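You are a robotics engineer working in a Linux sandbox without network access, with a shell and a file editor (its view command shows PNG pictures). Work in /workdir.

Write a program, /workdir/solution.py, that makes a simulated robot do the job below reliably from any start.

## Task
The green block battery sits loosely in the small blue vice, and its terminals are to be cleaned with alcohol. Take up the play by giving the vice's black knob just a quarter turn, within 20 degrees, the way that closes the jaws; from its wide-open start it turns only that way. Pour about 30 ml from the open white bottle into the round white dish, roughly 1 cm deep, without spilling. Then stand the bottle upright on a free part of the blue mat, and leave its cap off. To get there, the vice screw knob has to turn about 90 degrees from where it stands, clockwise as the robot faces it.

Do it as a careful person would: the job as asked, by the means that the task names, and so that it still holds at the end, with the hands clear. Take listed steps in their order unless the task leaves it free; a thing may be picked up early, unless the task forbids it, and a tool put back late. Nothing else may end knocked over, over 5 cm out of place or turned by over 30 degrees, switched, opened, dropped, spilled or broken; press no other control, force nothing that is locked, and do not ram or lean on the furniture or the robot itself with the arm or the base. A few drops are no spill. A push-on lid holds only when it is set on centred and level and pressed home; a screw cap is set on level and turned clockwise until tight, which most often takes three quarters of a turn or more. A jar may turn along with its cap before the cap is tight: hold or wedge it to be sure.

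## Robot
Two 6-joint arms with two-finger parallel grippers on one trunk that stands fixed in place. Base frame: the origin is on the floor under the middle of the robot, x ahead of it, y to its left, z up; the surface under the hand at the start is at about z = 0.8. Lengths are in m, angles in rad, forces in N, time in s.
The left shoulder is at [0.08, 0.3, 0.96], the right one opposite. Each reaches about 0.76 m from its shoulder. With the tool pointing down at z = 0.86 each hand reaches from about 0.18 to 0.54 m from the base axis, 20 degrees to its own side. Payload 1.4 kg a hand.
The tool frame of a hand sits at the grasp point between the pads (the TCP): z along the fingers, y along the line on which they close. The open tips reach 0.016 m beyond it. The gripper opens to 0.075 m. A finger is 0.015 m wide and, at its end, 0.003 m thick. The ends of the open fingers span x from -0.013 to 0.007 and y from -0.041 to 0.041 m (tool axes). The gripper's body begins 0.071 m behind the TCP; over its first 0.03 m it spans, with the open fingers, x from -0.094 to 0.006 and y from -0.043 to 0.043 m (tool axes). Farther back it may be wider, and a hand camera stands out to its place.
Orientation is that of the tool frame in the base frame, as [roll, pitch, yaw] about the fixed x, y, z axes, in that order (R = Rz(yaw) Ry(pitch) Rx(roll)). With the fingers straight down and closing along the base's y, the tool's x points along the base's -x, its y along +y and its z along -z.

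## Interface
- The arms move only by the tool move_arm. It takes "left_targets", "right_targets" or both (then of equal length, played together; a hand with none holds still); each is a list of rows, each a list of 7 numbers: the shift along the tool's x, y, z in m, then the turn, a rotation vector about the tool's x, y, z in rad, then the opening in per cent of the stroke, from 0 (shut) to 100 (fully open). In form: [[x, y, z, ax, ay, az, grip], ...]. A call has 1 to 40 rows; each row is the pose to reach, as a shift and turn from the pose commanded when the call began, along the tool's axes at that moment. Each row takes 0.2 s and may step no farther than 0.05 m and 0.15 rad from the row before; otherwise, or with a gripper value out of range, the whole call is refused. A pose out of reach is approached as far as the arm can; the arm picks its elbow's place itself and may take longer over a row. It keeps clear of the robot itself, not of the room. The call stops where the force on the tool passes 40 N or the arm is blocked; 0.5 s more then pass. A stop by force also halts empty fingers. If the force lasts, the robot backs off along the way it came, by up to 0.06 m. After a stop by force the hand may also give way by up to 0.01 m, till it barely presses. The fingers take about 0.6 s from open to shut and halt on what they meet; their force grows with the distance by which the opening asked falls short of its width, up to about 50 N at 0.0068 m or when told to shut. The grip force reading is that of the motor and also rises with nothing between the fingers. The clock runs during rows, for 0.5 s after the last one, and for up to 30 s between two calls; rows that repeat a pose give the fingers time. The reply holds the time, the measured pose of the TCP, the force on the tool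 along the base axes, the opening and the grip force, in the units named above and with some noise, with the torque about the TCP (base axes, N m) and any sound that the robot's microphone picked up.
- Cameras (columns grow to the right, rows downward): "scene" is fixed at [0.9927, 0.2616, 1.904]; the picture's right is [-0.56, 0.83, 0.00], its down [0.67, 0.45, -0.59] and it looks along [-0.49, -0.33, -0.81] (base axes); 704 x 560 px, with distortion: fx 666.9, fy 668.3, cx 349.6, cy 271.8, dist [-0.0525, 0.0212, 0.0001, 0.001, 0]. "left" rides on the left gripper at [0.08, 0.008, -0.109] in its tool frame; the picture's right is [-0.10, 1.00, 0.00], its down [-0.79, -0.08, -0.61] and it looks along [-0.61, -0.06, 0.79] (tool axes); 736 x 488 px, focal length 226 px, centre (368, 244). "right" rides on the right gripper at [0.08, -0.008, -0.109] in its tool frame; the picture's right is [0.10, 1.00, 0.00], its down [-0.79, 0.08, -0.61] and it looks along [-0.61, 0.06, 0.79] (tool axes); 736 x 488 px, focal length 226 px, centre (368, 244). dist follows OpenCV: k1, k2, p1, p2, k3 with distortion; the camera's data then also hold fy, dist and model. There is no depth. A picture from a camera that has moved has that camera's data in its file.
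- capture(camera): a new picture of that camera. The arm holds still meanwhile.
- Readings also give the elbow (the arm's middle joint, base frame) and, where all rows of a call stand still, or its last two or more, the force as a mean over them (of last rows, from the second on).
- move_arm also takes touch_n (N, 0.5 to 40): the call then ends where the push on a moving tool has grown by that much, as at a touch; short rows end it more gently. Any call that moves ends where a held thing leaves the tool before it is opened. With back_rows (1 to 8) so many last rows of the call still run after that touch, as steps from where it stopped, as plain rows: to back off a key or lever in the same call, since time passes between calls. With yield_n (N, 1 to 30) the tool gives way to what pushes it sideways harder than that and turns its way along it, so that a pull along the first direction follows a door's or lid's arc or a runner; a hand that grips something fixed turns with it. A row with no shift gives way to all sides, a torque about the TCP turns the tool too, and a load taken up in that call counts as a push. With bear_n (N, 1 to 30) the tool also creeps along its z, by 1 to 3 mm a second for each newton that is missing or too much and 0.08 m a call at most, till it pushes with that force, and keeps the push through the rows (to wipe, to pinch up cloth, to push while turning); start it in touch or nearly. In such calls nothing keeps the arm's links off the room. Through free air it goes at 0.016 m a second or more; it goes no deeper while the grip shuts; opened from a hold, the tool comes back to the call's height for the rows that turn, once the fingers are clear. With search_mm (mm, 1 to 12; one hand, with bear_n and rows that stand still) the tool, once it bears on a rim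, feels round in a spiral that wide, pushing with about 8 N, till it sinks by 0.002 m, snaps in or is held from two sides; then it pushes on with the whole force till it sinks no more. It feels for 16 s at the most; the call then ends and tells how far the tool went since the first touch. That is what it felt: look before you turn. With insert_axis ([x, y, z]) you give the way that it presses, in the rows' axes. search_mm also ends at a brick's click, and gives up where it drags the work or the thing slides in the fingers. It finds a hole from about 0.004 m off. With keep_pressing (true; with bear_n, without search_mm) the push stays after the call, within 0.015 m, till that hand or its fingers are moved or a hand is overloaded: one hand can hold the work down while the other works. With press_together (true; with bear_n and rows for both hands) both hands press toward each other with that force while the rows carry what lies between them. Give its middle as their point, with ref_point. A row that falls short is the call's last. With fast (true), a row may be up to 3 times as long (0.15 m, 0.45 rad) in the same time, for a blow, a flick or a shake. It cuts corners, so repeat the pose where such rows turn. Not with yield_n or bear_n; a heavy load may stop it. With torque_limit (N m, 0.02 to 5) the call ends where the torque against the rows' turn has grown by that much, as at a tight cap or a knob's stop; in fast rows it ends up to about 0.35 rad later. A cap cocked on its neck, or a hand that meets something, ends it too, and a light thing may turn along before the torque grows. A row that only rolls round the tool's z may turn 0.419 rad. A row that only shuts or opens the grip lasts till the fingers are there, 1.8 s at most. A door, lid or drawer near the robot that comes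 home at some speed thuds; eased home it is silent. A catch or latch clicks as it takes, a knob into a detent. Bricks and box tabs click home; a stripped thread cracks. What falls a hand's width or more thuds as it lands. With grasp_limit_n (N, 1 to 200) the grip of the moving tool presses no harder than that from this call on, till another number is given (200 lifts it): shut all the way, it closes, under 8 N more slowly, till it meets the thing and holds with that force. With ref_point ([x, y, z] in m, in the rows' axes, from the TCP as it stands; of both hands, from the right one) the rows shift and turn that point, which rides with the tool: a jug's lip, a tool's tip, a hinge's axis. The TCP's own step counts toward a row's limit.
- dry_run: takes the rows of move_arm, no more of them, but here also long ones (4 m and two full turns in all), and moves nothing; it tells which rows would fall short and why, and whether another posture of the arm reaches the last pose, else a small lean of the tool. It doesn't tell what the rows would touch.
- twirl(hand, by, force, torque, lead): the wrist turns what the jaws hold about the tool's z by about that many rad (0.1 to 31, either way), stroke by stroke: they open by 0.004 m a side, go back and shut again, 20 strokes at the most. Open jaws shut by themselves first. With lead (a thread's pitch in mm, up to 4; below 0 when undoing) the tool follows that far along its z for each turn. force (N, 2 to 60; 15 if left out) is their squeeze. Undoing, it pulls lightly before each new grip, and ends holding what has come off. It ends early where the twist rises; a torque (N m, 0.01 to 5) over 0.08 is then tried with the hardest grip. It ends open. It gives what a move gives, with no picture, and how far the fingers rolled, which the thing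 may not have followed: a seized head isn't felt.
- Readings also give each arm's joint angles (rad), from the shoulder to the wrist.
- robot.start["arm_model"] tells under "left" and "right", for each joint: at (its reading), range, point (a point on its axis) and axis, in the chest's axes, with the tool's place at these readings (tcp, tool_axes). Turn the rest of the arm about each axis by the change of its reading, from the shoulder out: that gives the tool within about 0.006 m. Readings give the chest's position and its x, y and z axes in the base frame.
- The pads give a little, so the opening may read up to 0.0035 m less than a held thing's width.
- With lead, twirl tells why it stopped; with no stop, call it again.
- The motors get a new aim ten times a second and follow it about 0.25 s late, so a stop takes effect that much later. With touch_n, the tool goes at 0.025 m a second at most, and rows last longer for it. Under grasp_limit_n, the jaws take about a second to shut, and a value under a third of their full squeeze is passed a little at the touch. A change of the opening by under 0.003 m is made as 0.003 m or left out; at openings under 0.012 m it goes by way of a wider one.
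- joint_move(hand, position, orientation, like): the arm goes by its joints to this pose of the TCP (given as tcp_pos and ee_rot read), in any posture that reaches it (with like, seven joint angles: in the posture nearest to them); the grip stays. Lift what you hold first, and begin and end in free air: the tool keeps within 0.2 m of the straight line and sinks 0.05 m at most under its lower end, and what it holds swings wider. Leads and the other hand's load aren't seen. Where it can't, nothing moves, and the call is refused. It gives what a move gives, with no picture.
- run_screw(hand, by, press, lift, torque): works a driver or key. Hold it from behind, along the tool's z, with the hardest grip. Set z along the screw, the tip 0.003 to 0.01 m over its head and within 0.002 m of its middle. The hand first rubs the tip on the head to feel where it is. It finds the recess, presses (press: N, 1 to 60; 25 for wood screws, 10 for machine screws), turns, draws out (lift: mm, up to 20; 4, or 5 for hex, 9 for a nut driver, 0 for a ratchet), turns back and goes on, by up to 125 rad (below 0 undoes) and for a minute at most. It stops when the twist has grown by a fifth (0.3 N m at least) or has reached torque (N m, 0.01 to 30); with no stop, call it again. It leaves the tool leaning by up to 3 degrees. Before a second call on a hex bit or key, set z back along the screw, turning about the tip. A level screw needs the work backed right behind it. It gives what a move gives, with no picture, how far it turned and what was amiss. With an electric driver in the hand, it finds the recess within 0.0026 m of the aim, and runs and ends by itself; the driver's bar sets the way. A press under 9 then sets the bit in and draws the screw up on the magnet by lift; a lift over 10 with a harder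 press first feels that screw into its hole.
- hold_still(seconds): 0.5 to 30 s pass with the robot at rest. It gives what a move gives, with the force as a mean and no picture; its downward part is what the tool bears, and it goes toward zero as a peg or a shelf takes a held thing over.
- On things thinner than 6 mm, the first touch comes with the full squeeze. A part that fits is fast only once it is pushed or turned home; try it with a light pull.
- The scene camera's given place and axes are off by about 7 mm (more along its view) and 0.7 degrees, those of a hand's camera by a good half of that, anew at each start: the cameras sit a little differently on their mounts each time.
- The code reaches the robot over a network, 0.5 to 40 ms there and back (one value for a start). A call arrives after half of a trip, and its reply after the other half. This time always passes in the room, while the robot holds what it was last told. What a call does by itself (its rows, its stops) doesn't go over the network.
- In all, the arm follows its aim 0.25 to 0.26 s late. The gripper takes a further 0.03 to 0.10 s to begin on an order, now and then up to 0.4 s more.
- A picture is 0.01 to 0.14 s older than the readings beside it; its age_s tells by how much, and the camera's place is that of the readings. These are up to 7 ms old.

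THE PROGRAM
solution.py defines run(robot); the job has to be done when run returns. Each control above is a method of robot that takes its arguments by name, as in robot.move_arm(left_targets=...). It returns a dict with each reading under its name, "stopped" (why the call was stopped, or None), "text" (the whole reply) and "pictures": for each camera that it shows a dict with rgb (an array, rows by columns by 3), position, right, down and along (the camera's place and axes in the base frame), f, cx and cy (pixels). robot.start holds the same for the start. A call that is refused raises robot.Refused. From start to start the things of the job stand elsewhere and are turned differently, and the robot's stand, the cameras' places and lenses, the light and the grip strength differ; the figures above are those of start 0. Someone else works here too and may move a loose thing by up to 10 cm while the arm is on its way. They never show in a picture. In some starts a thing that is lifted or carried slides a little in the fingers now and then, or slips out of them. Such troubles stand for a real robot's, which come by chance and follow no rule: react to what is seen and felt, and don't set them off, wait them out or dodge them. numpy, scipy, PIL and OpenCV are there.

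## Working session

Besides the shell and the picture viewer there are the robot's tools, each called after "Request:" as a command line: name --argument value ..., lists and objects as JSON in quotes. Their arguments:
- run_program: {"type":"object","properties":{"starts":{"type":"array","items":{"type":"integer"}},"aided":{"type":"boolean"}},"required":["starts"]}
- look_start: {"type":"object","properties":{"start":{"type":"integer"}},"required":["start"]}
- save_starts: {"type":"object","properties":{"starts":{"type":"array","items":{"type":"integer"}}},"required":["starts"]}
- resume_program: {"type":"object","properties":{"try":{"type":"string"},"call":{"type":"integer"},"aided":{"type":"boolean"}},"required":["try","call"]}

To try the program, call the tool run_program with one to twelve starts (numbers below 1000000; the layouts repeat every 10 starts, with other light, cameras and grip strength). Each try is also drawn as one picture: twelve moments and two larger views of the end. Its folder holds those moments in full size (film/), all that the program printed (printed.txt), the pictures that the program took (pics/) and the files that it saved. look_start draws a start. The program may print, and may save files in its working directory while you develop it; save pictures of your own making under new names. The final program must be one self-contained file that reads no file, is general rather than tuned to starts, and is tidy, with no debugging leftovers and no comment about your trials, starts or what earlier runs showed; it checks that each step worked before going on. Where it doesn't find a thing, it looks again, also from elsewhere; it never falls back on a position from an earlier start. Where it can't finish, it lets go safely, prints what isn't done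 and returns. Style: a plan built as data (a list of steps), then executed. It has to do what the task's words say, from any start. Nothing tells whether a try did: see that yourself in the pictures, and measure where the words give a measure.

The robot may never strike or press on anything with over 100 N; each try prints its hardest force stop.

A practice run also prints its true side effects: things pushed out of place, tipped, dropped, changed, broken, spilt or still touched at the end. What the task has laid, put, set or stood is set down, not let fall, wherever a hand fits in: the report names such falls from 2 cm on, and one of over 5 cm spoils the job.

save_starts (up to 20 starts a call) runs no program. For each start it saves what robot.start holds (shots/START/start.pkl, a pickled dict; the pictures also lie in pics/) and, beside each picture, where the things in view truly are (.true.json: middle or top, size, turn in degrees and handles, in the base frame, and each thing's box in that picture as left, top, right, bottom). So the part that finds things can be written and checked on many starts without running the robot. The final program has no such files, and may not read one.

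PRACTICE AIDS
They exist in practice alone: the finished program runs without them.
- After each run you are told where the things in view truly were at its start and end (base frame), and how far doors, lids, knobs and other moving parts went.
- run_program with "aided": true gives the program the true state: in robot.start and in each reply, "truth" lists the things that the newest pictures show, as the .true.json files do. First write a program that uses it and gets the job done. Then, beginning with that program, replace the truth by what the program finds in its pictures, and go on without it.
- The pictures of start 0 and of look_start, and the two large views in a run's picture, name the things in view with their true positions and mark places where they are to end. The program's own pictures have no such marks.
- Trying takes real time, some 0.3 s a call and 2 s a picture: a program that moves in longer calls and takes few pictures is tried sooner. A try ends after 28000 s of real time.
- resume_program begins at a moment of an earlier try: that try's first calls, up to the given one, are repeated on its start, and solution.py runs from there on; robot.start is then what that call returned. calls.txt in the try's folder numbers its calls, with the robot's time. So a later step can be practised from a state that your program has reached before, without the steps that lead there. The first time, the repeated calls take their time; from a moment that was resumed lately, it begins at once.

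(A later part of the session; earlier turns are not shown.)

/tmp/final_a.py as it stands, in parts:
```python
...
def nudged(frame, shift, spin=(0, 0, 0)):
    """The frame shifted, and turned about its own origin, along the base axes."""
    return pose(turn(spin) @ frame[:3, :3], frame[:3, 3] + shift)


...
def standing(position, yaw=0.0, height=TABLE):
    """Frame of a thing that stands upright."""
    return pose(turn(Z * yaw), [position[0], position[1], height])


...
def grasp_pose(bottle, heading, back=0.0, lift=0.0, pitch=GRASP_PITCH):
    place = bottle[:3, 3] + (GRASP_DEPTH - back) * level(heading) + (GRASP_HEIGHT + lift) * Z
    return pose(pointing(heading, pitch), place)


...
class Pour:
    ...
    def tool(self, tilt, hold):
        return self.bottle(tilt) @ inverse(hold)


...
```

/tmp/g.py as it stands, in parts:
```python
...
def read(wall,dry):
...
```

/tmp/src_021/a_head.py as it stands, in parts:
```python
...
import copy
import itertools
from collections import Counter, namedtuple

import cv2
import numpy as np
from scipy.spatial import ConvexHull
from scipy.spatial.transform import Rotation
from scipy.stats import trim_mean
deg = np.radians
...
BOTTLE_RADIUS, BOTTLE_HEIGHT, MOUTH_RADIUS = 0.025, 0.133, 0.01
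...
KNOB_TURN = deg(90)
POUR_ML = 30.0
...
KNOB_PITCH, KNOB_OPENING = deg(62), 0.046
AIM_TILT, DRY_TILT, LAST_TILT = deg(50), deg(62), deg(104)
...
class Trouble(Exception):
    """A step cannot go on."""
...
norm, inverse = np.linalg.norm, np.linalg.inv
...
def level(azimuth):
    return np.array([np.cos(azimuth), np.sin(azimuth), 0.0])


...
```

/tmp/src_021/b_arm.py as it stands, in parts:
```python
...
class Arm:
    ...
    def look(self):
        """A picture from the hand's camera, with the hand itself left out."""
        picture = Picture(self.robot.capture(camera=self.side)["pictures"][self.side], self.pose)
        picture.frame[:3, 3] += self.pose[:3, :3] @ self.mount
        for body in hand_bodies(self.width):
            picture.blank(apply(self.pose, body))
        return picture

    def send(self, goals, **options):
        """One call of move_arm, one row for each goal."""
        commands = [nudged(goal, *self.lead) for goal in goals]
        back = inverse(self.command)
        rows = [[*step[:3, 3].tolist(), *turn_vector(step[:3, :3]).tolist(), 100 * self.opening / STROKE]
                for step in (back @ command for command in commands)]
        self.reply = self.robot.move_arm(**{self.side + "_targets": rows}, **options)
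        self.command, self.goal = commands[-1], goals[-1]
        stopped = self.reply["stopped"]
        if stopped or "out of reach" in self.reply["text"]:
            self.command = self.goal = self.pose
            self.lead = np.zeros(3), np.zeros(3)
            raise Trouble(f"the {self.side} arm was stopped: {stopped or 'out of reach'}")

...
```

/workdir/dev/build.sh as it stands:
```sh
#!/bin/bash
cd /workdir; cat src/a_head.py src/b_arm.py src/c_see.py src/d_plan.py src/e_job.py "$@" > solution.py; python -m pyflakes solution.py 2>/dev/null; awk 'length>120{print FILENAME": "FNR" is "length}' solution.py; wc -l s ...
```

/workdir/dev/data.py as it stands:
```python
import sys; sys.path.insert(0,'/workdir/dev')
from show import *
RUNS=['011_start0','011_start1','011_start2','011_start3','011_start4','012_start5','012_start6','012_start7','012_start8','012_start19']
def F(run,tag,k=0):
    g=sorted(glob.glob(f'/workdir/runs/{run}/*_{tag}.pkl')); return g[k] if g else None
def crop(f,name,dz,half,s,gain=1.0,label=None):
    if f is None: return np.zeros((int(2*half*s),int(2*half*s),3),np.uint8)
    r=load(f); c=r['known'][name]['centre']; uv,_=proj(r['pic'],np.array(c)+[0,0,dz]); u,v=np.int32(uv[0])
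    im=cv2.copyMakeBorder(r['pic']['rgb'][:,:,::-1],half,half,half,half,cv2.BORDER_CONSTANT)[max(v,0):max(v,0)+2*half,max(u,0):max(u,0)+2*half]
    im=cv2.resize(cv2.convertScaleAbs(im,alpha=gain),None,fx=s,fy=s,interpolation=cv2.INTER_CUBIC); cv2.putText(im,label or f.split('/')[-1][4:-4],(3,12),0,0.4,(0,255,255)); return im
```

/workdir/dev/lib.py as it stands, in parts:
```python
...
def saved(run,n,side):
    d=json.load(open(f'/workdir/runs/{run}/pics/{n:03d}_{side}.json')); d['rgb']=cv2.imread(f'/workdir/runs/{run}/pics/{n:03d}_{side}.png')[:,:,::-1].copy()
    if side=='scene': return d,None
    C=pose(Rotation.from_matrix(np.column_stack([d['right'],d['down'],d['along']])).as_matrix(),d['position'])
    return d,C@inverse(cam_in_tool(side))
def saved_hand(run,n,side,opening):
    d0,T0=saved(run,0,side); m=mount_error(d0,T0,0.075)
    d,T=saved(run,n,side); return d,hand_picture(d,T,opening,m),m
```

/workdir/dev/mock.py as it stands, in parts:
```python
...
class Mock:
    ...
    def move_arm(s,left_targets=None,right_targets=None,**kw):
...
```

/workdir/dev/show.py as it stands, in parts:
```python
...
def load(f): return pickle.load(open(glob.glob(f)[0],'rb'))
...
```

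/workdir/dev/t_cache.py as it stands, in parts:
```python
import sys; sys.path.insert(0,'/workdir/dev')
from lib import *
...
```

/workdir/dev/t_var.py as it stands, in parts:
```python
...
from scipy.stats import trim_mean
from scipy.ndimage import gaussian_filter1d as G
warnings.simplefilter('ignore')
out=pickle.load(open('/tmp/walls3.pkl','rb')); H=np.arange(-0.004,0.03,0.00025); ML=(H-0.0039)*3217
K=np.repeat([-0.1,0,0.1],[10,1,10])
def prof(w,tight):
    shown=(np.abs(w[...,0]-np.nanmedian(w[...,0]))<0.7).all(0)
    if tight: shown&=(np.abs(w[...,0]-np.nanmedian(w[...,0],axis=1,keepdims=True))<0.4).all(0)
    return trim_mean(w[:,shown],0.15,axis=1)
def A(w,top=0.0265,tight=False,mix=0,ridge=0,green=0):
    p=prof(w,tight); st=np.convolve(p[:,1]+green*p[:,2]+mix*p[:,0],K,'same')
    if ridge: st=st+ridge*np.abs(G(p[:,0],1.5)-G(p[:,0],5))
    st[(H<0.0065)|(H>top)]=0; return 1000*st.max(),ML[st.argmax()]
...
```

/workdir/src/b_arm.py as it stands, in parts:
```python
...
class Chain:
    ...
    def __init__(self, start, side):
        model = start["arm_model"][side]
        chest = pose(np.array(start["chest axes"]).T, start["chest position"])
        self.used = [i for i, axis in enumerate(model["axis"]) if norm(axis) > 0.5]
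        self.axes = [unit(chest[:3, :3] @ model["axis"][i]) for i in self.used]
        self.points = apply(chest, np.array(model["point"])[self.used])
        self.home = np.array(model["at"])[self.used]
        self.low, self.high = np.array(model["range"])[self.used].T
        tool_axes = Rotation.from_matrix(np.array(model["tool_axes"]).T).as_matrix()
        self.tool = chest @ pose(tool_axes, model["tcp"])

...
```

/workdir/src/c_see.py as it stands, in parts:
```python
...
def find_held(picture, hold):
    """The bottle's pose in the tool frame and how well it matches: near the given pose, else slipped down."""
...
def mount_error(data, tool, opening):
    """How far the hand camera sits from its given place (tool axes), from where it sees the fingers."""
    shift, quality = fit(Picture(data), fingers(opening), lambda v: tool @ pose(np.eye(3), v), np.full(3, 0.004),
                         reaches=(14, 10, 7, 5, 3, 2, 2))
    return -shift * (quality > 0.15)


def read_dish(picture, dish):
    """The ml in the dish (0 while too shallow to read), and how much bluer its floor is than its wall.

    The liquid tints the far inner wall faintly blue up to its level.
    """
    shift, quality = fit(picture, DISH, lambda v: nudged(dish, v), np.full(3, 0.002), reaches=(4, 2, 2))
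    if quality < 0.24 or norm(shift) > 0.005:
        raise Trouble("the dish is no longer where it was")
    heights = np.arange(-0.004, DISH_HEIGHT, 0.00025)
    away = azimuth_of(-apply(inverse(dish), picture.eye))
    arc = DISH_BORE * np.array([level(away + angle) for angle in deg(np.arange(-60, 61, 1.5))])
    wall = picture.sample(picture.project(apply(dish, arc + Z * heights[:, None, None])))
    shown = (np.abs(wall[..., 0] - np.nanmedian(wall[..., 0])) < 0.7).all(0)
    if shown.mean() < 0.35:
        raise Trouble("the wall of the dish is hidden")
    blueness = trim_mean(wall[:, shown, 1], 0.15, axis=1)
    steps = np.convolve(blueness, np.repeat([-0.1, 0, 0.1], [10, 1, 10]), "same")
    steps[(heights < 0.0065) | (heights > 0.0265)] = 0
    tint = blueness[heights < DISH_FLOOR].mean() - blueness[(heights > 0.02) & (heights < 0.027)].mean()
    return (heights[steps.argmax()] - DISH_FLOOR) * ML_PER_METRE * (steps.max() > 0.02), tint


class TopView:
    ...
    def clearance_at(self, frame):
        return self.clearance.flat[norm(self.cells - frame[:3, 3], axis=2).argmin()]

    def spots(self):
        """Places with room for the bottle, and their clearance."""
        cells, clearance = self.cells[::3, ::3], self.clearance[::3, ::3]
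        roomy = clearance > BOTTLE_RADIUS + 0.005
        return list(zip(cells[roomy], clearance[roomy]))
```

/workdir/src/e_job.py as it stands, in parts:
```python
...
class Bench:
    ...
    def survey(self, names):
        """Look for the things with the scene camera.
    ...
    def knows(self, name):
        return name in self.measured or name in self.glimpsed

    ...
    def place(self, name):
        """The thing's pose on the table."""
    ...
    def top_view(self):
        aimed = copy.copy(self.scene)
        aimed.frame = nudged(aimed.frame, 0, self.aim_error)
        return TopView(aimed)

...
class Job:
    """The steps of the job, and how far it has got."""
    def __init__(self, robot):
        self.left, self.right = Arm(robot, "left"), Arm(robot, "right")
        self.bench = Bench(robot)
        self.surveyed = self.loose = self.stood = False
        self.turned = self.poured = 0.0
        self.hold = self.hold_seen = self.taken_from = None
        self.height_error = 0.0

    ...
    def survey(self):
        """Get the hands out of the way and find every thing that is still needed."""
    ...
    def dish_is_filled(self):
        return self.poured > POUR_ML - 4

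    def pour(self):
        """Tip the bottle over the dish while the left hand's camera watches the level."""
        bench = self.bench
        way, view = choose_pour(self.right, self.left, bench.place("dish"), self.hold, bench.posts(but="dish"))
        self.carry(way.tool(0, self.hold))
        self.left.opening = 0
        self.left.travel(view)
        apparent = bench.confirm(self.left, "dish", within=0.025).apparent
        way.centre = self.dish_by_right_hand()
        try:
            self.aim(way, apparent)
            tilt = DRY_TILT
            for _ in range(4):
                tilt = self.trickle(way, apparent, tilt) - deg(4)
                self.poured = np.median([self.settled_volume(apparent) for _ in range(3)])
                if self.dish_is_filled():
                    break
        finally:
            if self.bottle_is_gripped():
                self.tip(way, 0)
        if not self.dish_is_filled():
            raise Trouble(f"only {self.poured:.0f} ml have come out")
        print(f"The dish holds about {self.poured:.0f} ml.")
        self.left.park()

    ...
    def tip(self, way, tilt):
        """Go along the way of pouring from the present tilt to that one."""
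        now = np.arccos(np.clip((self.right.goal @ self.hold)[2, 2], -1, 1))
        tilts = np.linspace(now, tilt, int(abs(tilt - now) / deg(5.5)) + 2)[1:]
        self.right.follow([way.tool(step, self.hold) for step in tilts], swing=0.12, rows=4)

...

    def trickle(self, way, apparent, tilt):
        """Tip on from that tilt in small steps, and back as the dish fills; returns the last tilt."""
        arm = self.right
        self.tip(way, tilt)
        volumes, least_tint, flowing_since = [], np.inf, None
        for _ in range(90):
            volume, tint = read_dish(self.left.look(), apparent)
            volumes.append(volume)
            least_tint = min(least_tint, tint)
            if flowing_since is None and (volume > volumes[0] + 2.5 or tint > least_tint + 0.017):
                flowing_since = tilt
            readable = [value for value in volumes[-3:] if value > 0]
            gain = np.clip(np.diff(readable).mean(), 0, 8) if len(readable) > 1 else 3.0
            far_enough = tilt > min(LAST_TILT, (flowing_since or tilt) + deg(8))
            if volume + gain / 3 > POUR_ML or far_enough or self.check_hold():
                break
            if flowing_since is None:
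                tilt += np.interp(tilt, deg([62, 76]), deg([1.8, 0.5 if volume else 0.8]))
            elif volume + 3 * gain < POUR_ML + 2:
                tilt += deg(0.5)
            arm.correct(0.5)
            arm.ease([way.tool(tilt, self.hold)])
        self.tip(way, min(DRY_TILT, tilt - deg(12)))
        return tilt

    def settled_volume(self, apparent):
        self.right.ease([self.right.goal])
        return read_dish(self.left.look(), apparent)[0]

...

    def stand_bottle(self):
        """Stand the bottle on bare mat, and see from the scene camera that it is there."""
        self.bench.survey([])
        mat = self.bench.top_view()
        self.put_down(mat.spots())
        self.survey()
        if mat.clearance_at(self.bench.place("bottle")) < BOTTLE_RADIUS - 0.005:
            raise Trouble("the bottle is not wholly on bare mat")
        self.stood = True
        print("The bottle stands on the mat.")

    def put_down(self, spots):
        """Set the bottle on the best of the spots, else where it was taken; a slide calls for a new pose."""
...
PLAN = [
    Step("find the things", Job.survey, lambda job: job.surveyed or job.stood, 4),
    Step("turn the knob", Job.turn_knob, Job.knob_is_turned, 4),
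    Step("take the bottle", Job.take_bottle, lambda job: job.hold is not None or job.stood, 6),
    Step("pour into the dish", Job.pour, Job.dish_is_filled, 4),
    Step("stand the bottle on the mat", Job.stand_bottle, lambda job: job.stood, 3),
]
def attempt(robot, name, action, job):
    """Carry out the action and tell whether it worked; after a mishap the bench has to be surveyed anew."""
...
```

Request:
resume_program --try "029_start900312" --call 219 --aided true

```text
start 900312: the program ran to its end; ended at 174 s after 1 calls; force stops 0; side effects: none; picture: runs/031_start900312/film.png
truly, at the start (base frame, m): vice screw knob middle [0.439, 0.2, 0.828], turned to -0.0 degrees (shut 0.0, open 2340.0); alcohol bottle middle [0.422, -0.197, 0.866], turned 75.0 degrees; solvent dish middle [0.403, 0.083, 0.815], turned -134.0 degrees; blue bench mat middle [0.775, -0.28, 0.801], turned -90.0 degrees; vice jaw middle [0.505, 0.2, 0.833], slid to 0.0 (shut 0.0, open 0.026); small vice middle [0.51, 0.2, 0.826], turned -90.0 degrees; block battery middle [0.528, 0.202, 0.834], turned 107.0 degrees; lid middle [0.55, -0.2, 0.808], turned -90.0 degrees; curved tweezers middle [0.623, -0.216, 0.803], turned -90.0 degrees; thin heat-shrink sleeve middle [0.638, -0.302, 0.803], turned -70.0 degrees; tweezers leaf middle [0.623, -0.216, 0.807], turned to 5.0 degrees (shut 5.0, open 0.0); wide heat-shrink sleeve middle [0.618, -0.41, 0.805], turned -25.0 degrees; wide heat-shrink sleeve middle [0.634, -0.372, 0.805], turned -80.0 degrees; processor chip middle [0.7, -0.292, 0.811], turned -90.0 degrees; board power switch middle [0.712, -0.344, 0.816], slid to 0.0 (shut 0.0, open 0.006); bus buffer chip middle [0.729, -0.23, 0.811], turned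 -90.0 degrees
truly, at the end (base frame, m): vice screw knob middle [0.439, 0.201, 0.828], turned to 92.9 degrees (shut 0.0, open 2340.0); alcohol bottle middle [0.662, -0.035, 0.868], turned 47.0 degrees; solvent dish middle [0.403, 0.083, 0.815], turned -134.0 degrees; blue bench mat middle [0.775, -0.28, 0.801], turned -90.0 degrees; video chip middle [0.709, -0.128, 0.811], turned -90.0 degrees; flux brush middle [0.659, 0.095, 0.807], turned -28.0 degrees; upright blue capacitor middle [0.763, -0.139, 0.824], turned to -0.0 degrees (shut 0.0, open 68.0); phase trimmer wheel middle [0.736, -0.2, 0.81], turned to -0.0 degrees (shut -130.0, open 130.0); tweezers leaf middle [0.623, -0.216, 0.807], turned to 5.0 degrees (shut 5.0, open 0.0); hue trimmer wheel middle [0.758, -0.201, 0.81], turned to -0.0 degrees (shut -130.0, open 130.0); console circuit board middle [0.743, -0.221, 0.819], turned -90.0 degrees; lid middle [0.55, -0.2, 0.808], turned -90.0 degrees; curved tweezers middle [0.623, -0.216, 0.803], turned -90.0 degrees; bus buffer chip middle [0.729, -0.23, 0.811], turned -90.0 degrees; ram two memory chip middle [0.749, -0.234, 0.811], turned -90.0 degrees; ram one memory chip middle [0.769, -0.235, 0.811], turned -90.0 degrees
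truly, parts that move: vice screw knob turns from 0 (shut) to 2340 (open) degrees: -0 at the start, -0 to 92.9 on the way, 92.9 at the end; vice jaw slides from 0 (shut) to 26 (open) mm: 0 at the start, 0 to 1 on the way, 1 at the end; tweezers leaf turns from 5 (shut) to 0 (open) degrees: 5 at the start, 5 to 5 on the way, 5 at the end; board power switch slides from 0 (shut) to 6 (open) mm: 0 at the start, 0 to 0 on the way, 0 at the end; phase trimmer wheel turns from -130 (shut) to 130 (open) degrees: -0 at the start, -0 to -0 on the way, -0 at the end; upright blue capacitor turns from 0 (shut) to 68 (open) degrees: -0 at the start, -0 to -0 on the way, -0 at the end; hue trimmer wheel turns from -130 (shut) to 130 (open) degrees: -0 at the start, -0 to -0 on the way, -0 at the end
[0.02, -0.01, -0.05]\nleft_grip_width: 0.0\nleft_gripper_force: 44.2\nleft_joint angles: [-0.831, -0.326, 0.0, 1.929, 0.93, 1.592, 0.035]\nleft_elbow: [0.0159, 0.252, 1.21]\nright_tcp_pos: [0.6641, -0.0287, 0.882]\nright_ee_rot: [-3.134, 1.208, -2.719]\nright_ft_force: [2.5, 0.9, -1.9]\nright_ft_torque: [0.04, -0.18, 0.03]\nright_grip_width: 0.0484\nright_gripper_force: 26.4\nright_joint angles: [0.424, 0.908, 0.0, 1.37, -0.344, 1.581, 0.0]\nright_elbow: [0.2681, -0.2058, 1.1219]\nright joints allow a turn about the tool's z of: [2.094, -2.094]\nchest position: [0.0001, 0.0001, 0.9599]\nchest axes: [[1.0, 0.0, 0.0], [0.0, 1.0, 0.0], [0.0, 0.0, 1.0]]", 'time_s': 173.1, 'left_tcp_pos': [0.2498, 0.5107, 1.0402], 'left_ee_rot': [-3.138, 0.609, -2.267], 'left_ft_force': [0.9, 0.4, 1.0], 'left_ft_torque': [0.02, -0.01, -0.05], 'left_grip_width': 0.0, 'left_gripper_force': 44.2, 'left_joint angles': [-0.831, -0.326, 0.0, 1.929, 0.93, 1.592, 0.035], 'left_elbow': [0.0159, 0.252, 1.21], 'right_tcp_pos':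 [0.6641, -0.0287, 0.882], 'right_ee_rot': [-3.134, 1.208, -2.719], 'right_ft_force': [2.5, 0.9, -1.9], 'right_ft_torque': [0.04, -0.18, 0.03], 'right_grip_width': 0.0484, 'right_gripper_force': 26.4, 'right_joint angles': [0.424, 0.908, 0.0, 1.37, -0.344, 1.581, 0.0], 'right_elbow': [0.2681, -0.2058, 1.1219], "right joints allow a turn about the tool's z of": [2.094, -2.094], 'chest position': [0.0001, 0.0001, 0.9599], 'chest axes': [[1.0, 0.0, 0.0], [0.0, 1.0, 0.0], [0.0, 0.0, 1.0]]}
time_s: 174.4
left_tcp_pos: [0.2498, 0.5107, 1.0402]
left_ee_rot: [-3.138, 0.609, -2.267]
left_ft_force: [0.8, 1.4, 0.6]
left_mean force: [0.7, 1.02, 0.68]
left_ft_torque: [0.0, -0.03, -0.03]
left_grip_width: 0.0
left_gripper_force: 43.5
left_joint angles: [-0.831, -0.326, 0.0, 1.929, 0.93, 1.592, 0.037]
left_elbow: [0.0159, 0.252, 1.21]
right_tcp_pos: [0.664, -0.0287, 0.8823]
right_ee_rot: [-3.131, 1.208, -2.715]
right_ft_force: [1.8, 0.2, -0.5]
right_mean force: [1.09, 0.26, 0.19]
right_ft_torque: [-0.02, 0.06, -0.01]
right_grip_width: 0.075
right_gripper_force: 0.1
right_joint angles: [0.424, 0.908, 0.0, 1.37, -0.344, 1.581, 0.0]
right_elbow: [0.2678, -0.2057, 1.1229]
right hand out of reach, approached as far as the arm can: row 1 (row 1: the arm can't take that pose from this posture; short by 0.0 m and 0.052 rad)
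right joints allow a turn about the tool's z of: [1.92, -2.094]
chest position: [0.0001, 0.0001, 0.9599]
chest axes: [[1.0, 0.0, 0.0], [0.0, 1.0, 0.0], [0.0, 0.0, 1.0]]
```

```bash
cd /workdir; cat > solution.py <<'E'
def run(robot):
    def show(r): print(r['time_s'],r['right_tcp_pos'],r['right_ee_rot'],[l for l in r['text'].split('\n') if 'reach' in l])
    show(robot.move_arm(right_targets=[[0,0,0,0,0,0,100]]*3))
    show(robot.move_arm(right_targets=[[0,0,0,0,0,0,100]]*3))
    show(robot.move_arm(right_targets=[[0.002*i,0,-0.012*i,0,0,0,100] for i in range(1,7)]))
    show(robot.move_arm(right_targets=[[0.005*i,0,0,0,0,0,100] for i in range(1,7)]))
    show(robot.move_arm(right_targets=[[-0.002*i,0,0,0,0,0,100] for i in range(1,7)]))
E
```

```text
(no output)
```

Request:
resume_program --try "029_start900312" --call 219 --aided true

```text
start 900312: the program ran to its end; ended at 181 s after 5 calls; force stops 0; side effects: none; picture: runs/032_start900312/film.png
truly, at the start (base frame, m): vice screw knob middle [0.439, 0.2, 0.828], turned to -0.0 degrees (shut 0.0, open 2340.0); alcohol bottle middle [0.422, -0.197, 0.866], turned 75.0 degrees; solvent dish middle [0.403, 0.083, 0.815], turned -134.0 degrees; blue bench mat middle [0.775, -0.28, 0.801], turned -90.0 degrees; vice jaw middle [0.505, 0.2, 0.833], slid to 0.0 (shut 0.0, open 0.026); small vice middle [0.51, 0.2, 0.826], turned -90.0 degrees; block battery middle [0.528, 0.202, 0.834], turned 107.0 degrees; lid middle [0.55, -0.2, 0.808], turned -90.0 degrees; curved tweezers middle [0.623, -0.216, 0.803], turned -90.0 degrees; thin heat-shrink sleeve middle [0.638, -0.302, 0.803], turned -70.0 degrees; tweezers leaf middle [0.623, -0.216, 0.807], turned to 5.0 degrees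 (shut 5.0, open 0.0); wide heat-shrink sleeve middle [0.618, -0.41, 0.805], turned -25.0 degrees; wide heat-shrink sleeve middle [0.634, -0.372, 0.805], turned -80.0 degrees; processor chip middle [0.7, -0.292, 0.811], turned -90.0 degrees; board power switch middle [0.712, -0.344, 0.816], slid to 0.0 (shut 0.0, open 0.006); bus buffer chip middle [0.729, -0.23, 0.811], turned -90.0 degrees
truly, at the end (base frame, m): vice screw knob middle [0.439, 0.201, 0.828], turned to 92.9 degrees (shut 0.0, open 2340.0); alcohol bottle middle [0.662, -0.035, 0.868], turned 47.0 degrees; solvent dish middle [0.403, 0.083, 0.815], turned -134.0 degrees; blue bench mat middle [0.775, -0.28, 0.801], turned -90.0 degrees; video chip middle [0.709, -0.128, 0.811], turned -90.0 degrees; lid middle [0.55, -0.2, 0.808], turned -90.0 degrees; tweezers leaf middle [0.623, -0.216, 0.807], turned to 5.0 degrees (shut 5.0, open 0.0); curved tweezers middle [0.623, -0.216, 0.803], turned -90.0 degrees; flux brush middle [0.659, 0.095, 0.807], turned -28.0 degrees; upright blue capacitor middle [0.763, -0.139, 0.824], turned to -0.0 degrees (shut 0.0, open 68.0); phase trimmer wheel middle [0.736, -0.2, 0.81], turned to -0.0 degrees (shut -130.0, open 130.0); console circuit board middle [0.743, -0.221, 0.819], turned -90.0 degrees; bus buffer chip middle [0.729, -0.23, 0.811], turned -90.0 degrees; hue trimmer wheel middle [0.758, -0.201, 0.81], turned to -0.0 degrees (shut -130.0, open 130.0); ram two memory chip middle [0.749, -0.234, 0.811], turned -90.0 degrees; ram one memory chip middle [0.769, -0.235, 0.811], turned -90.0 degrees
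truly, parts that move: vice screw knob turns from 0 (shut) to 2340 (open) degrees: -0 at the start, -0 to 92.9 on the way, 92.9 at the end; vice jaw slides from 0 (shut) to 26 (open) mm: 0 at the start, 0 to 0 on the way, 0 at the end; tweezers leaf turns from 5 (shut) to 0 (open) degrees: 5 at the start, 5 to 5 on the way, 5 at the end; board power switch slides from 0 (shut) to 6 (open) mm: 0 at the start, 0 to 0 on the way, 0 at the end; upright blue capacitor turns from 0 (shut) to 68 (open) degrees: -0 at the start, -0 to -0 on the way, -0 at the end; phase trimmer wheel turns from -130 (shut) to 130 (open) degrees: -0 at the start, -0 to -0 on the way, -0 at the end; hue trimmer wheel turns from -130 (shut) to 130 (open) degrees: -0 at the start, -0 to -0 on the way, -0 at the end
174.4 [0.664, -0.0287, 0.8823] [-3.131, 1.208, -2.715] ["right hand out of reach, approached as far as the arm can: row 1 (row 1: the arm can't take that pose from this posture; short by 0.0 m and 0.052 rad)"]
175.6 [0.664, -0.0287, 0.8822] [-3.131, 1.206, -2.716] []
177.3 [0.591, -0.0611, 0.879] [-3.131, 1.192, -2.717] []
179.0 [0.584, -0.0648, 0.8671] [-3.131, 1.22, -2.718] []
180.7 [0.5844, -0.0646, 0.8674] [-3.131, 1.206, -2.718] []
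```

```bash
cd /workdir; cat > dev/t_var2.py <<'E'
import sys; sys.path.insert(0,'/workdir/dev')
from t_var import *
def B(w,ridge=1,high=0.5):
    p=prof(w,False); st=np.convolve(p[:,1],K,'same')+ridge*np.abs(G(p[:,0],1.5)-G(p[:,0],5))*(H<0.019)
    st[H>0.019]*=high
    st[(H<0.0065)|(H>0.0265)]=0; return 1000*st.max(),ML[st.argmax()]
for run,(rows,W) in out.items():
    t=rows[:,2]; ends=[i for i in range(1,len(t)) if t[i]<t[i-1]-8 and rows[i,0]>20]; e=ends[0]; first=[i for i in range(e) if rows[i,0]>0]
    dry=[i for i in range(e) if t[i]<t[e-1]-9 and (not first or i<first[0]-2)]
    print(run[4:].replace('start','').ljust(7),'dry %2.0f'%max(B(W[i])[0] for i in dry),'hi dry %2.0f'%max(B(W[i],high=1)[0] for i in dry),'| old',' '.join('%4.1f/%2.0f'%A(W[i])[::-1] for i in range(e-6,e+1)),'| new',' '.join('%4.1f/%2.0f'%B(W[i])[::-1] for i in range(e-6,e+1)))
E
python dev/t_var2.py
```

```text
20      dry  9 hi dry  9 | old 15.6/10 12.4/21 11.6/21 18.0/22 18.8/24 30.1/33 26.9/47 | new 16.4/19 15.6/28 15.6/27 20.4/29 22.0/32 29.3/40 24.4/55
21      dry  6 hi dry  6 | old 21.2/26 24.4/28 25.3/29 26.9/30 27.7/34 30.1/41 31.7/57 | new 22.8/34 22.0/41 22.8/40 28.5/37 27.7/43 30.1/54 29.3/78
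22      dry  7 hi dry  7 | old  8.4/ 3 10.0/ 3 10.0/30 15.6/34 18.8/36 25.3/39 23.6/72 | new  8.4/ 7 17.2/ 4  8.4/51 18.0/56 16.4/49 28.5/47 21.2/93
23      dry  5 hi dry  6 | old 13.2/ 6 13.2/16 15.6/23 14.8/18 22.0/25 25.3/27 30.1/48 | new 14.0/18 17.2/39 12.4/68 18.0/83 19.6/40 22.0/65 27.7/56
24      dry  7 hi dry  7 | old 14.0/29 18.0/29 18.8/31 19.6/33 25.3/33 26.9/42 27.7/62 | new 11.6/37 20.4/36 21.2/39 22.0/40 26.9/35 26.9/45 25.3/73
25      dry  6 hi dry  6 | old 18.8/12 20.4/13 23.6/17 25.3/23 27.7/33 28.5/35 28.5/50 | new 23.6/21 24.4/23 26.9/30 27.7/32 28.5/38 29.3/39 25.3/63
24      dry  5 hi dry  5 | old 12.4/25 17.2/23 19.6/30 21.2/33 25.3/35 31.7/50 28.5/63 | new 15.6/33 18.8/30 22.8/35 23.6/38 23.6/39 30.1/52 26.9/75
17      dry  6 hi dry  6 | old 14.8/36 21.2/46 20.4/45 19.6/45 22.0/49 28.5/50 26.1/77 | new 18.0/56 23.6/68 22.8/66 22.0/67 24.4/71 26.1/62 23.6/90
24      dry  5 hi dry  5 | old 22.8/32 24.4/36 26.1/39 26.9/49 26.9/51 30.9/55 29.3/63 | new 24.4/32 25.3/38 26.1/41 26.9/50 26.9/52 30.1/57 26.9/75
26      dry 11 hi dry 11 | old  8.4/19 10.0/28 13.2/27 17.2/32 24.4/33 27.7/37 25.3/66 | new  8.4/32 13.2/42 17.2/48 20.4/54 26.1/42 30.1/45 22.8/77
27      dry  7 hi dry  7 | old  8.4/22 13.2/22 15.6/36 17.2/34 24.4/43 26.1/48 26.1/80 | new 10.0/26 10.8/36 18.0/51 18.0/45 22.8/51 28.5/52 23.6/95
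28      dry  6 hi dry  6 | old 24.4/36 26.1/36 26.1/35 24.4/37 26.1/34 28.5/41 28.5/59 | new 21.2/52 29.3/52 28.5/56 22.0/59 23.6/59 30.9/51 26.1/74
29      dry  8 hi dry  8 | old 20.4/ 3 11.6/10 10.8/17 15.6/20 18.8/25 25.3/25 24.4/61 | new  8.4/ 8 17.2/18 13.2/37 18.8/32 17.2/38 26.9/30 22.0/74
30      dry  7 hi dry  7 | old 16.4/27 18.8/23 18.8/28 26.1/30 26.1/39 31.7/43 30.1/52 | new 20.4/37 19.6/28 21.2/36 26.9/38 26.9/44 31.7/44 28.5/60
34      dry 11 hi dry 11 | old 14.0/39 21.2/41 22.0/46 22.0/48 26.1/41 29.3/44 28.5/75 | new 15.6/57 23.6/51 19.6/59 19.6/62 26.1/49 28.5/57 25.3/99
131     dry  6 hi dry  6 | old  8.4/ 4 11.6/27 18.0/28 16.4/30 24.4/35 29.3/49 26.9/65 | new 11.6/ 8 14.8/39 20.4/31 14.0/39 22.8/43 28.5/56 23.6/83
2042    dry  5 hi dry  5 | old 20.4/41 25.3/39 27.7/50 28.5/45 29.3/42 35.7/57 34.1/62 | new 22.8/50 26.9/44 28.5/51 26.9/51 28.5/44 35.7/59 31.7/75
900312  dry  5 hi dry  5 | old 17.2/ 4  8.4/ 8 18.8/22 21.2/20 23.6/28 30.9/31 27.7/63 | new 20.4/ 9  8.4/16 15.6/48 17.2/32 27.7/45 30.9/43 25.3/74
900509  dry  7 hi dry 10 | old 63.9/ 9 59.8/11 61.4/12 58.2/13 18.8/14 62.2/10 23.6/45 | new 21.2/ 8 15.6/23 18.0/17  8.4/42 18.0/48 22.0/39 20.4/57
900312  dry  8 hi dry  8 | old  8.4/ 8 11.6/18 20.4/21 21.2/23 22.8/21 29.3/35 31.7/65 | new 14.0/19 12.4/21 15.6/38 18.8/40 28.5/32 30.9/46 29.3/79
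```

```bash
cd /workdir; cat > dev/t_var3.py <<'E'
import sys; sys.path.insert(0,'/workdir/dev')
from t_var import *
def C(w):
    p=prof(w,False); ok=(H>0.0065)&(H<0.0265); st=np.convolve(p[:,1],K,'same')*ok; fb=''
    if st.max()<0.02: st=st+np.abs(G(p[:,0],1.5)-G(p[:,0],5))*(ok&(H<0.019)); fb='r'
    tint=p[H<0.0039,1].mean()-p[(H>0.02)&(H<0.027),1].mean()
    return (ML[st.argmax()] if st.max()>0.02 else 0),tint,fb
for run,(rows,W) in out.items():
    t=rows[:,2]; R=[C(w) for w in W]; least=np.minimum.accumulate([r[1] for r in R])
    i0=next(i for i,r in enumerate(R) if r[0]>2.5 or r[1]>least[i]+0.017)
    print(run[4:].replace('start','').ljust(7),' '.join(f'{t[i]:.1f}:{R[i][0]:.0f}{R[i][2] if R[i][0] else ""}' for i in range(i0,len(R))))
E
python dev/t_var3.py
```

```text
20      85.0:0 85.5:0 85.9:12 86.4:12 86.5:18 87.8:19 87.8:30 62.1:27 62.1:27 62.1:27
21      87.3:0 87.7:8r 88.0:17 88.4:22r 88.3:21 88.7:24 88.9:25 89.5:27 89.6:28 90.3:30 62.7:32 62.7:32 62.7:32
22      86.7:0 86.9:10 87.1:16 87.8:19 87.8:25 62.6:24 62.6:24 62.6:24 82.7:24 83.2:24 84.3:24 84.6:24 85.3:24 85.6:24 86.5:24 86.7:24 87.6:24 87.8:30 63.1:26 63.1:26 63.1:26
23      84.7:0 84.4:0 85.9:0 86.4:17r 87.2:16 88.4:18r 88.1:22 87.6:25 62.8:30 62.8:29 62.8:30
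24      92.0:0 92.6:0 93.4:14 93.4:18 93.4:19 94.1:20 94.5:25 94.5:27 62.8:28 62.8:28 62.8:28
25      82.0:0 82.1:14r 82.7:8r 83.3:24r 83.3:24r 83.5:24r 84.3:27r 84.6:25 84.5:28 84.5:28 62.5:28 62.5:28 62.5:28
24      92.2:8r 92.6:12 93.1:17 93.6:20 93.9:21 94.6:25 94.6:32 62.6:28 62.6:28 62.6:28
17      82.2:0 82.9:8 83.5:15 83.5:21 83.5:20 84.1:20 84.6:22 85.1:28 62.6:26 62.6:26 62.6:26
24      91.1:0 92.1:0 92.3:12 92.6:15 93.4:18 93.7:23 93.8:24 93.8:26 94.0:27 94.0:27 94.2:31 62.2:29 62.2:29 62.2:29
26      86.4:0 87.0:8r 87.5:10 87.9:13 88.6:17 89.0:24 89.0:28 62.9:25 62.9:24 62.9:24 84.4:24 84.4:24 85.2:25 85.5:25 86.4:26 87.0:25 87.3:25 88.3:25 88.6:25 89.0:25 89.5:33 62.9:28 62.9:28 62.9:28
27      86.1:0 86.8:8 87.4:13 88.1:16 88.5:17 88.8:24 88.8:26 63.0:26 63.0:26 63.0:26
28      88.2:11r 63.1:8 63.1:8 63.1:8 83.2:8 84.1:8 84.9:8 85.6:8 85.9:8 86.8:8 87.0:8 87.6:8 87.8:8r 88.6:9 89.1:12 89.3:17 90.1:22 90.1:24 90.1:26 90.1:26 90.6:24 90.9:26 91.6:28 62.9:28 62.9:28 62.9:28
29      83.3:0 83.5:0 84.1:13r 85.3:16 85.2:19 86.0:25 62.7:24 62.7:24 62.7:24 80.4:24 81.2:24 81.9:25 82.8:25 82.8:25 83.7:25 84.5:25 85.0:30 62.5:25 62.5:25 62.5:25 79.7:25 62.8:25 62.8:25 62.8:25 75.6:25 76.2:25 77.0:25 77.5:25 78.2:25 78.9:25 79.2:25 79.6:25 80.4:26 80.4:26 81.3:25 81.6:26 82.3:25 82.7:26 83.5:25 83.8:26 84.0:25 84.8:26 85.3:26 62.5:26 62.5:26 62.5:25
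30      83.3:0 83.6:13r 84.1:16 84.6:16 84.9:19 84.9:19 86.0:26 86.1:26 86.1:32 62.1:30 62.1:30 62.1:30
34      90.6:0 91.1:14 91.7:21 91.6:22 91.6:22 91.8:26 91.8:29 62.4:28 62.4:28 62.4:28
131     83.1:0 84.0:12 84.4:18 84.5:16 84.6:24 84.6:29 62.7:27 62.7:26 62.7:27
2042    81.6:0 82.1:8 82.7:9 83.2:17 83.5:23 83.9:20 84.0:25 84.7:28 84.7:28 85.4:29 85.3:36 62.8:34 62.8:34 62.7:34
900312  80.8:0 81.5:0 81.7:19 82.4:17r 82.7:24 82.7:31 64.1:28 64.1:28 64.1:28
900509  75.1:0 76.3:0 77.1:0 77.5:0 78.5:0 79.5:0 80.2:0 80.3:0 81.5:0 81.7:0 82.3:0 82.6:0 83.6:0 83.6:0 84.3:0 84.8:0 85.1:0 85.6:0 86.0:0 87.0:16r 87.1:0 87.3:8r 88.3:18r 89.0:22r 62.5:24 62.5:24 62.5:24 84.3:24 85.2:24 85.6:24 85.9:25 86.6:24 87.2:24 87.6:24 88.5:24r 88.9:30 62.7:26 62.7:26 62.7:26
900312  83.2:0 84.0:12r 84.1:20 84.8:21 85.2:23 85.8:29 62.9:32 62.9:32 62.9:32
```

```bash
cd /workdir; python - <<'E'
import re
def sub(f,a,b):
    s=open(f).read(); assert s.count(a)==1,(f,a,s.count(a)); open(f,'w').write(s.replace(a,b))
sub('src/a_head.py','import itertools\n','import itertools\nimport re\n')
sub('src/a_head.py','from scipy.spatial import ConvexHull\n','from scipy.ndimage import gaussian_filter1d\nfrom scipy.spatial import ConvexHull\n')
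sub('src/b_arm.py','''        if stopped or "out of reach" in self.reply["text"]:
''','''        shortfalls = re.findall(r"short by ([\\d.]+) m and ([\\d.]+) rad", self.reply["text"])
        if stopped or any(float(shift) > 0.004 or float(spin) > 0.1 for shift, spin in shortfalls):
''')
sub('src/c_see.py','''    The liquid tints the far inner wall faintly blue up to its level.
''','''    The liquid tints the far inner wall faintly blue up to its level.  Where that step is too faint,
    the line that the liquid's edge draws in the brightness is taken along with it.
''')
sub('src/c_see.py','''    blueness = trim_mean(wall[:, shown, 1], 0.15, axis=1)
    steps = np.convolve(blueness, np.repeat([-0.1, 0, 0.1], [10, 1, 10]), "same")
    steps[(heights < 0.0065) | (heights > 0.0265)] = 0
    tint =''','''    brightness, blueness, _ = trim_mean(wall[:, shown], 0.15, axis=1).T
    steps = np.convolve(blueness, np.repeat([-0.1, 0, 0.1], [10, 1, 10]), "same")
    steps[(heights < 0.0065) | (heights > 0.0265)] = 0
    if steps.max() < 0.02:
        lines = np.abs(gaussian_filter1d(brightness, 1.5) - gaussian_filter1d(brightness, 5))
        steps += lines * ((heights > 0.0065) & (heights < 0.019))
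    tint =''')
sub('src/e_job.py','''            tilt = DRY_TILT
            for _ in range(4):
                tilt = self.trickle(way, apparent, tilt) - deg(4)
                self.poured = np.median([self.settled_volume(apparent) for _ in range(3)])
                if self.dish_is_filled():
                    break
''','''            reached, tints = DRY_TILT, []
            for _ in range(8):
                reached = max(reached, self.trickle(way, apparent, reached, tints))
                self.poured = np.median([self.settled_volume(apparent) for _ in range(3)])
                if self.dish_is_filled() or reached > LAST_TILT:
                    break
''')
sub('src/e_job.py','''    def trickle(self, way, apparent, tilt):
        """Tip on from that tilt in small steps, and back as the dish fills; returns the last tilt."""
        arm = self.right
        self.tip(way, tilt)
        volumes, least_tint, flowing_since = [], np.inf, None
        for _ in range(90):
            volume, tint = read_dish(self.left.look(), apparent)
            volumes.append(volume)
            least_tint = min(least_tint, tint)
            if flowing_since is None and (volume > volumes[0] + 2.5 or tint > least_tint + 0.017):
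                flowing_since = tilt
            readable = [value for value in volumes[-3:] if value > 0]
            gain = np.clip(np.diff(readable).mean(), 0, 8) if len(readable) > 1 else 3.0
            far_enough = tilt > min(LAST_TILT, (flowing_since or tilt) + deg(8))
''','''    def trickle(self, way, apparent, reached, tints):
        """Tip on in small steps from short of the tilt reached, and back as the dish fills; returns the last tilt.

        A flow whose level cannot be read gets only as much more tilt as is sure not to pour too much.
        """
        arm, tilt = self.right, max(DRY_TILT, reached - deg(4))
        self.tip(way, tilt)
        volumes, flowing_since = [], None
        for _ in range(90):
            volume, tint = read_dish(self.left.look(), apparent)
            volumes.append(volume)
            tints.append(tint)
            if flowing_since is None and (abs(volume - volumes[0]) > 2.5 or tint > min(tints) + 0.017):
                flowing_since = max(tilt, reached)
            readable = [value for value in volumes[-3:] if value > 0]
            gain = np.clip(np.diff(readable).mean(), 0, 8) if len(readable) > 1 else 3.0
            leeway = deg(8 if volume else (POUR_ML - volumes[0]) / 10)
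            far_enough = tilt > min(LAST_TILT, (flowing_since or tilt) + leeway)
''')
sub('src/e_job.py','''        self.surveyed = self.loose = self.stood = False
        self.turned = self.poured = 0.0
        self.hold = self.hold_seen = self.taken_from = None
''','''        self.surveyed = self.loose = False
        self.turned = self.poured = 0.0
        self.hold = self.hold_seen = self.taken_from = self.mat = None
''')
sub('src/e_job.py','''    def stand_bottle(self):
        """Stand the bottle on bare mat, and see from the scene camera that it is there."""
        self.bench.survey([])
        mat = self.bench.top_view()
        self.put_down(mat.spots())
        self.survey()
        if mat.clearance_at(self.bench.place("bottle")) < BOTTLE_RADIUS - 0.005:
            raise Trouble("the bottle is not wholly on bare mat")
        self.stood = True
        print("The bottle stands on the mat.")
''','''    def bottle_is_stood(self):
        """Whether the bottle has been seen to stand where the mat was bare before."""
        return (self.mat is not None and self.bench.knows("bottle")
                and self.mat.clearance_at(self.bench.place("bottle")) > BOTTLE_RADIUS - 0.005)

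    def stand_bottle(self):
        """Stand the bottle on bare mat, and look whether it is there."""
        self.bench.survey([])
        self.mat = self.bench.top_view()
        self.put_down(self.mat.spots())
        self.survey()
        if not self.bottle_is_stood():
            raise Trouble("the bottle is not wholly on bare mat")
        print("The bottle stands on the mat.")
''')
sub('src/e_job.py','''lambda job: job.surveyed or job.stood, 4)''','''lambda job: job.surveyed, 4)''')
sub('src/e_job.py','''job.hold is not None or job.stood, 6)''','''job.hold is not None or job.bottle_is_stood(), 6)''')
sub('src/e_job.py','''Job.stand_bottle, lambda job: job.stood, 3)''','''Job.stand_bottle, Job.bottle_is_stood, 4)''')
E
grep -n "stood" src/e_job.py dev/fault.py; cat dev/fault.py; cat runs/025_start131/calls.txt | sed -n 60,100p | tr '\n' ';'; cat runs/025_start131/printed.txt
```

```text
src/e_job.py:137:        """Park the empty hands; a bottle in hand is drawn aside, or stood down if it is loose."""
src/e_job.py:375:    def bottle_is_stood(self):
src/e_job.py:386:        if not self.bottle_is_stood():
src/e_job.py:427:    Step("take the bottle", Job.take_bottle, lambda job: job.hold is not None or job.bottle_is_stood(), 6),
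src/e_job.py:429:    Step("stand the bottle on the mat", Job.stand_bottle, Job.bottle_is_stood, 4),


# development: false beliefs, to exercise the recovery code
def _shift(frame, d): return nudged(frame, [d[0], d[1], 0])
_survey, _measure, _calls = Bench.survey, Bench.measure, Counter()
def _survey2(self, names):
    _calls['survey'] += 1
    real = globals()['find_in_scene']
    def fake(picture, shape):
        place, q = real(picture, shape); n = _n(shape)
        if _calls['survey'] == 1 and n in FIRST_OFF: return _shift(place, FIRST_OFF[n]), q
        if n in BLIND: return place, 0.0
        return place, q
    globals()['find_in_scene'] = fake
    try: _survey(self, names)
    finally: globals()['find_in_scene'] = real
Bench.survey = _survey2
def _measure2(self, arm, name):
    _calls[name] += 1
    if _calls[name] <= STALE.get(name, 0):
        self.measured[name] = self.place(name)
        return Sighting(self.place(name), self.place(name), 1.0)
    return _measure(self, arm, name)
Bench.measure = _measure2
_read = read_dish
def read_dish(picture, dish):
    r = _read(picture, dish)
    if r[0] > 12 and _calls['abort'] < ABORT_POUR:
        _calls['abort'] += 1
        raise Trouble('injected')
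    return r
_spots = TopView.spots
def _spots2(self):
    _calls['spots'] += 1
    return [] if _calls['spots'] <= NO_SPOTS else _spots(self)
TopView.spots = _spots2
FIRST_OFF, BLIND, STALE, ABORT_POUR, NO_SPOTS = {}, (), {}, 0, 0
60 83.0 s move_arm;61 83.1 s capture;62 84.2 s move_arm;63 85.1 s move_arm;64 85.1 s capture;65 86.5 s move_arm;66 86.5 s capture;67 87.7 s move_arm;68 87.7 s capture;69 89.3 s move_arm;70 91.4 s move_arm;71 91.4 s capture;72 92.4 s move_arm;73 93.2 s move_arm;74 93.9 s move_arm;75 93.9 s capture;76 95.8 s move_arm;77 95.8 s capture;78 99.2 s move_arm;79 100.3 s move_arm;80 100.3 s capture;81 101.7 s move_arm;82 102.4 s move_arm;83 102.5 s capture;84 103.4 s move_arm;85 106.3 s move_arm;86 107.0 s move_arm;87 108.4 s move_arm;88 109.1 s move_arm;89 109.1 s capture;90 109.3 s capture;91 109.5 s capture;92 110.9 s move_arm;93 111.6 s move_arm;94 111.6 s capture;95 111.7 s capture;96 113.1 s move_arm;97 113.8 s move_arm;98 113.8 s capture;99 115.2 s move_arm;100 115.9 s move_arm;The knob is turned by 90 degrees.
Could not pour into the dish: the bottle has left the fingers.
Could not find the things: the bottle is nowhere to be seen.
Could not find the things: the bottle is nowhere to be seen.
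Could not find the things: the bottle is nowhere to be seen.
Could not find the things: the bottle is nowhere to be seen.
Could not find the things: the bottle is nowhere to be seen.
Could not find the things: the bottle is nowhere to be seen.
Could not find the things: the bottle is nowhere to be seen.
Could not find the things: the bottle is nowhere to be seen.
Could not find the things: the bottle is nowhere to be seen.
Could not find the things: the bottle is nowhere to be seen.
Could not find the things: the bottle is nowhere to be seen.
Not done: find the things; take the bottle; pour into the dish; stand the bottle on the mat.
```

```bash
cd /workdir; ls shots | head -50 | tr '\n' ' '; ls runs/025_start131/pics | tr '\n' ' ' | cut -c1-900; cat dev/t_slip.py
```

```text
0 1 10 11 12 13 14 15 16 17 18 19 2 3 4 5 6 7 8 9 900001 900012 900023 900034 900045 900056 900067 900078 900089 900090 900101 900112 900123 900134 900145 900156 900167 900178 900189 900190 900201 900212 900223 900234 900245 900256 900267 900278 900289 900290 000_left.json 000_left.png 000_right.json 000_right.png 000_scene.json 000_scene.png 013_scene.json 013_scene.png 019_left.json 019_left.png 023_left.json 023_left.png 026_left.json 026_left.png 039_left.json 039_left.png 044_left.json 044_left.png 069_right.json 069_right.png 073_right.json 073_right.png 077_right.json 077_right.png 079_right.json 079_right.png 081_right.json 081_right.png 085_right.json 085_right.png 089_right.json 089_right.png 092_right.json 092_right.png 095_right.json 095_right.png 099_right.json 099_right.png 106_left.json 106_left.png 107_right.json 107_right.png 108_left.json 108_left.png 111_right.json 111_right.png 112_left.json 112_left.png 115_right.json 115_right.png 122_left.json 122_left.png 124_left.json 124_left.png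 125_right.json 125_right.png 127_left.json 127_left.png 128_right.json 128_right.png 130_left.json 130_left.png 131_right.json 131_right.pn
import sys; sys.path.insert(0,'/workdir/dev')
from t_cam import *
from t_cam import ids
def find_slipped(picture, hold):
    def place(values):
        return picture.tool @ pose(turn(values[3:]), values[:3]) @ hold
    spread = np.array([0.015, 0.004, 0.015, 0.15, 0.15, 0.15])
    starts=[np.array([*(-drop*hold[:3,2]),*(lean*hold[:3,0])]) for drop in (0.015,0.03,0.045) for lean in (-.15,0,.15)]
    values, quality = search(picture, BOTTLE, place, spread, starts, 24, 2)
    return inverse(picture.tool) @ place(values), quality
nominal=inverse(grasp_pose(standing([0,0]),0))@standing([0,0])
for run,I in (('025_start131',[85,89,92,95,99,107,111,115,125,147]),('021_start29',None),('025_start464',None)):
    I=I or [ids(run,'right')[k] for k in (5,7,10,14,20,30)]; hold=None
    for i in I:
        d,p,m=saved_hand(run,i,'right',0.048)
        if hold is None: hold=find_held(p,nominal)[0]
        q0=find_held(p,hold)[1]; s,q=find_slipped(p,hold); ch=inverse(hold)@s
        print(run[9:],i,f'{q0:.2f} {q:.2f} tcp in bottle',(1000*inverse(s)[:3,3]).round(),np.degrees(turn_vector(ch[:3,:3])).round(),'foot z',round(1000*((p.tool@s)[2,3]-.8)))
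```

Request:
save_starts --starts '[131]'

```text
shots/131: start.pkl, pics/000_scene.true.json, pics/000_right.true.json, pics/000_left.true.json
```

```bash
cd /workdir; python dev/t_slip.py 2>&1 | tail -24 | head -12
```

```text
131 85 0.49 0.28 tcp in bottle [ 6.  1. 81.] [ 1. -4. -0.] foot z -16
131 89 0.47 0.23 tcp in bottle [ 4. -1. 82.] [-6. -1. -1.] foot z -6
131 92 0.64 0.64 tcp in bottle [ -1.   4. 109.] [ 9.  2. -1.] foot z 4
131 95 0.62 0.62 tcp in bottle [ -1.   4. 109.] [10.  2. -2.] foot z 7
131 99 0.61 0.61 tcp in bottle [ -1.   4. 109.] [10.  3. -2.] foot z 4
131 107 0.62 0.62 tcp in bottle [ -1.   4. 109.] [10.  3. -2.] foot z 4
131 111 0.63 0.63 tcp in bottle [ -1.   5. 109.] [10.  2. -3.] foot z 6
131 115 0.65 0.65 tcp in bottle [  1.   5. 110.] [11. -3. -2.] foot z 12
131 125 0.67 0.67 tcp in bottle [  2.   5. 110.] [12. -3.  4.] foot z 15
131 147 0.60 0.60 tcp in bottle [  3.   6. 111.] [12. -8.  0.] foot z 19
29 89 0.51 0.27 tcp in bottle [ 6. -0. 78.] [-1. -2.  1.] foot z -8
29 94 0.50 0.21 tcp in bottle [13.  1. 97.] [  1. -11.  -0.] foot z 17
```

```bash
cd /workdir; cat > dev/mk_resume.py <<'E'
import sys; sys.path.insert(0,'/workdir/dev')
from lib import *
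st=pickle.load(open('shots/131/start.pkl','rb'))
run='025_start131'
mounts={s:mount_error(*saved(run,0,s),0.075).tolist() for s in ('left','right')}
nominal=inverse(grasp_pose(standing([0,0]),0))@standing([0,0])
d,p,m=saved_hand(run,85,'right',0.048); seen=find_held(p,nominal)[0]
foot=(p.tool@nominal)[:3,3]
base={k:v for k,v in st.items() if k in('arm_model','chest axes','chest position')}
print(f'''

_run = run
def run(robot):
    start = dict(robot.start); start.update({base!r})
    if 'left_tcp_pos' not in start: start.update(robot.hold_still(seconds=0.5))
    start['pictures'] = dict(left='left', right='right')
    globals()['mount_error'] = lambda side, *a: np.array({mounts!r}[side])
    class Proxy:
        def __getattr__(self, n): return start if n == 'start' else getattr(robot, n)
    init = Job.__init__
    def init2(job, r):
        init(job, r)
        job.turned = KNOB_TURN; job.left.opening = KNOB_OPENING; job.right.opening = 0
        job.hold, job.hold_seen, job.height_error = np.array({nominal.tolist()!r}), np.array({seen.tolist()!r}), {foot[2]-0.8}
        job.taken_from = np.array({[foot[0],foot[1],0.8]!r})
        job.bench.survey(['vice', 'dish'])
        arm = job.right
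        arm.lead = (np.array([0, 0, 0.015]), np.zeros(3)); arm.command = nudged(arm.goal, *arm.lead)
        print('width', arm.width)
        attempt(r, 'take', Job.check_hold, job)
    Job.__init__ = init2
    _run(Proxy())
'''.replace('np.float64',''))
E
python dev/mk_resume.py > /tmp/resume.py && dev/build.sh dev/trace.py /tmp/resume.py | tail -1
```

```text
1432 solution.py
```

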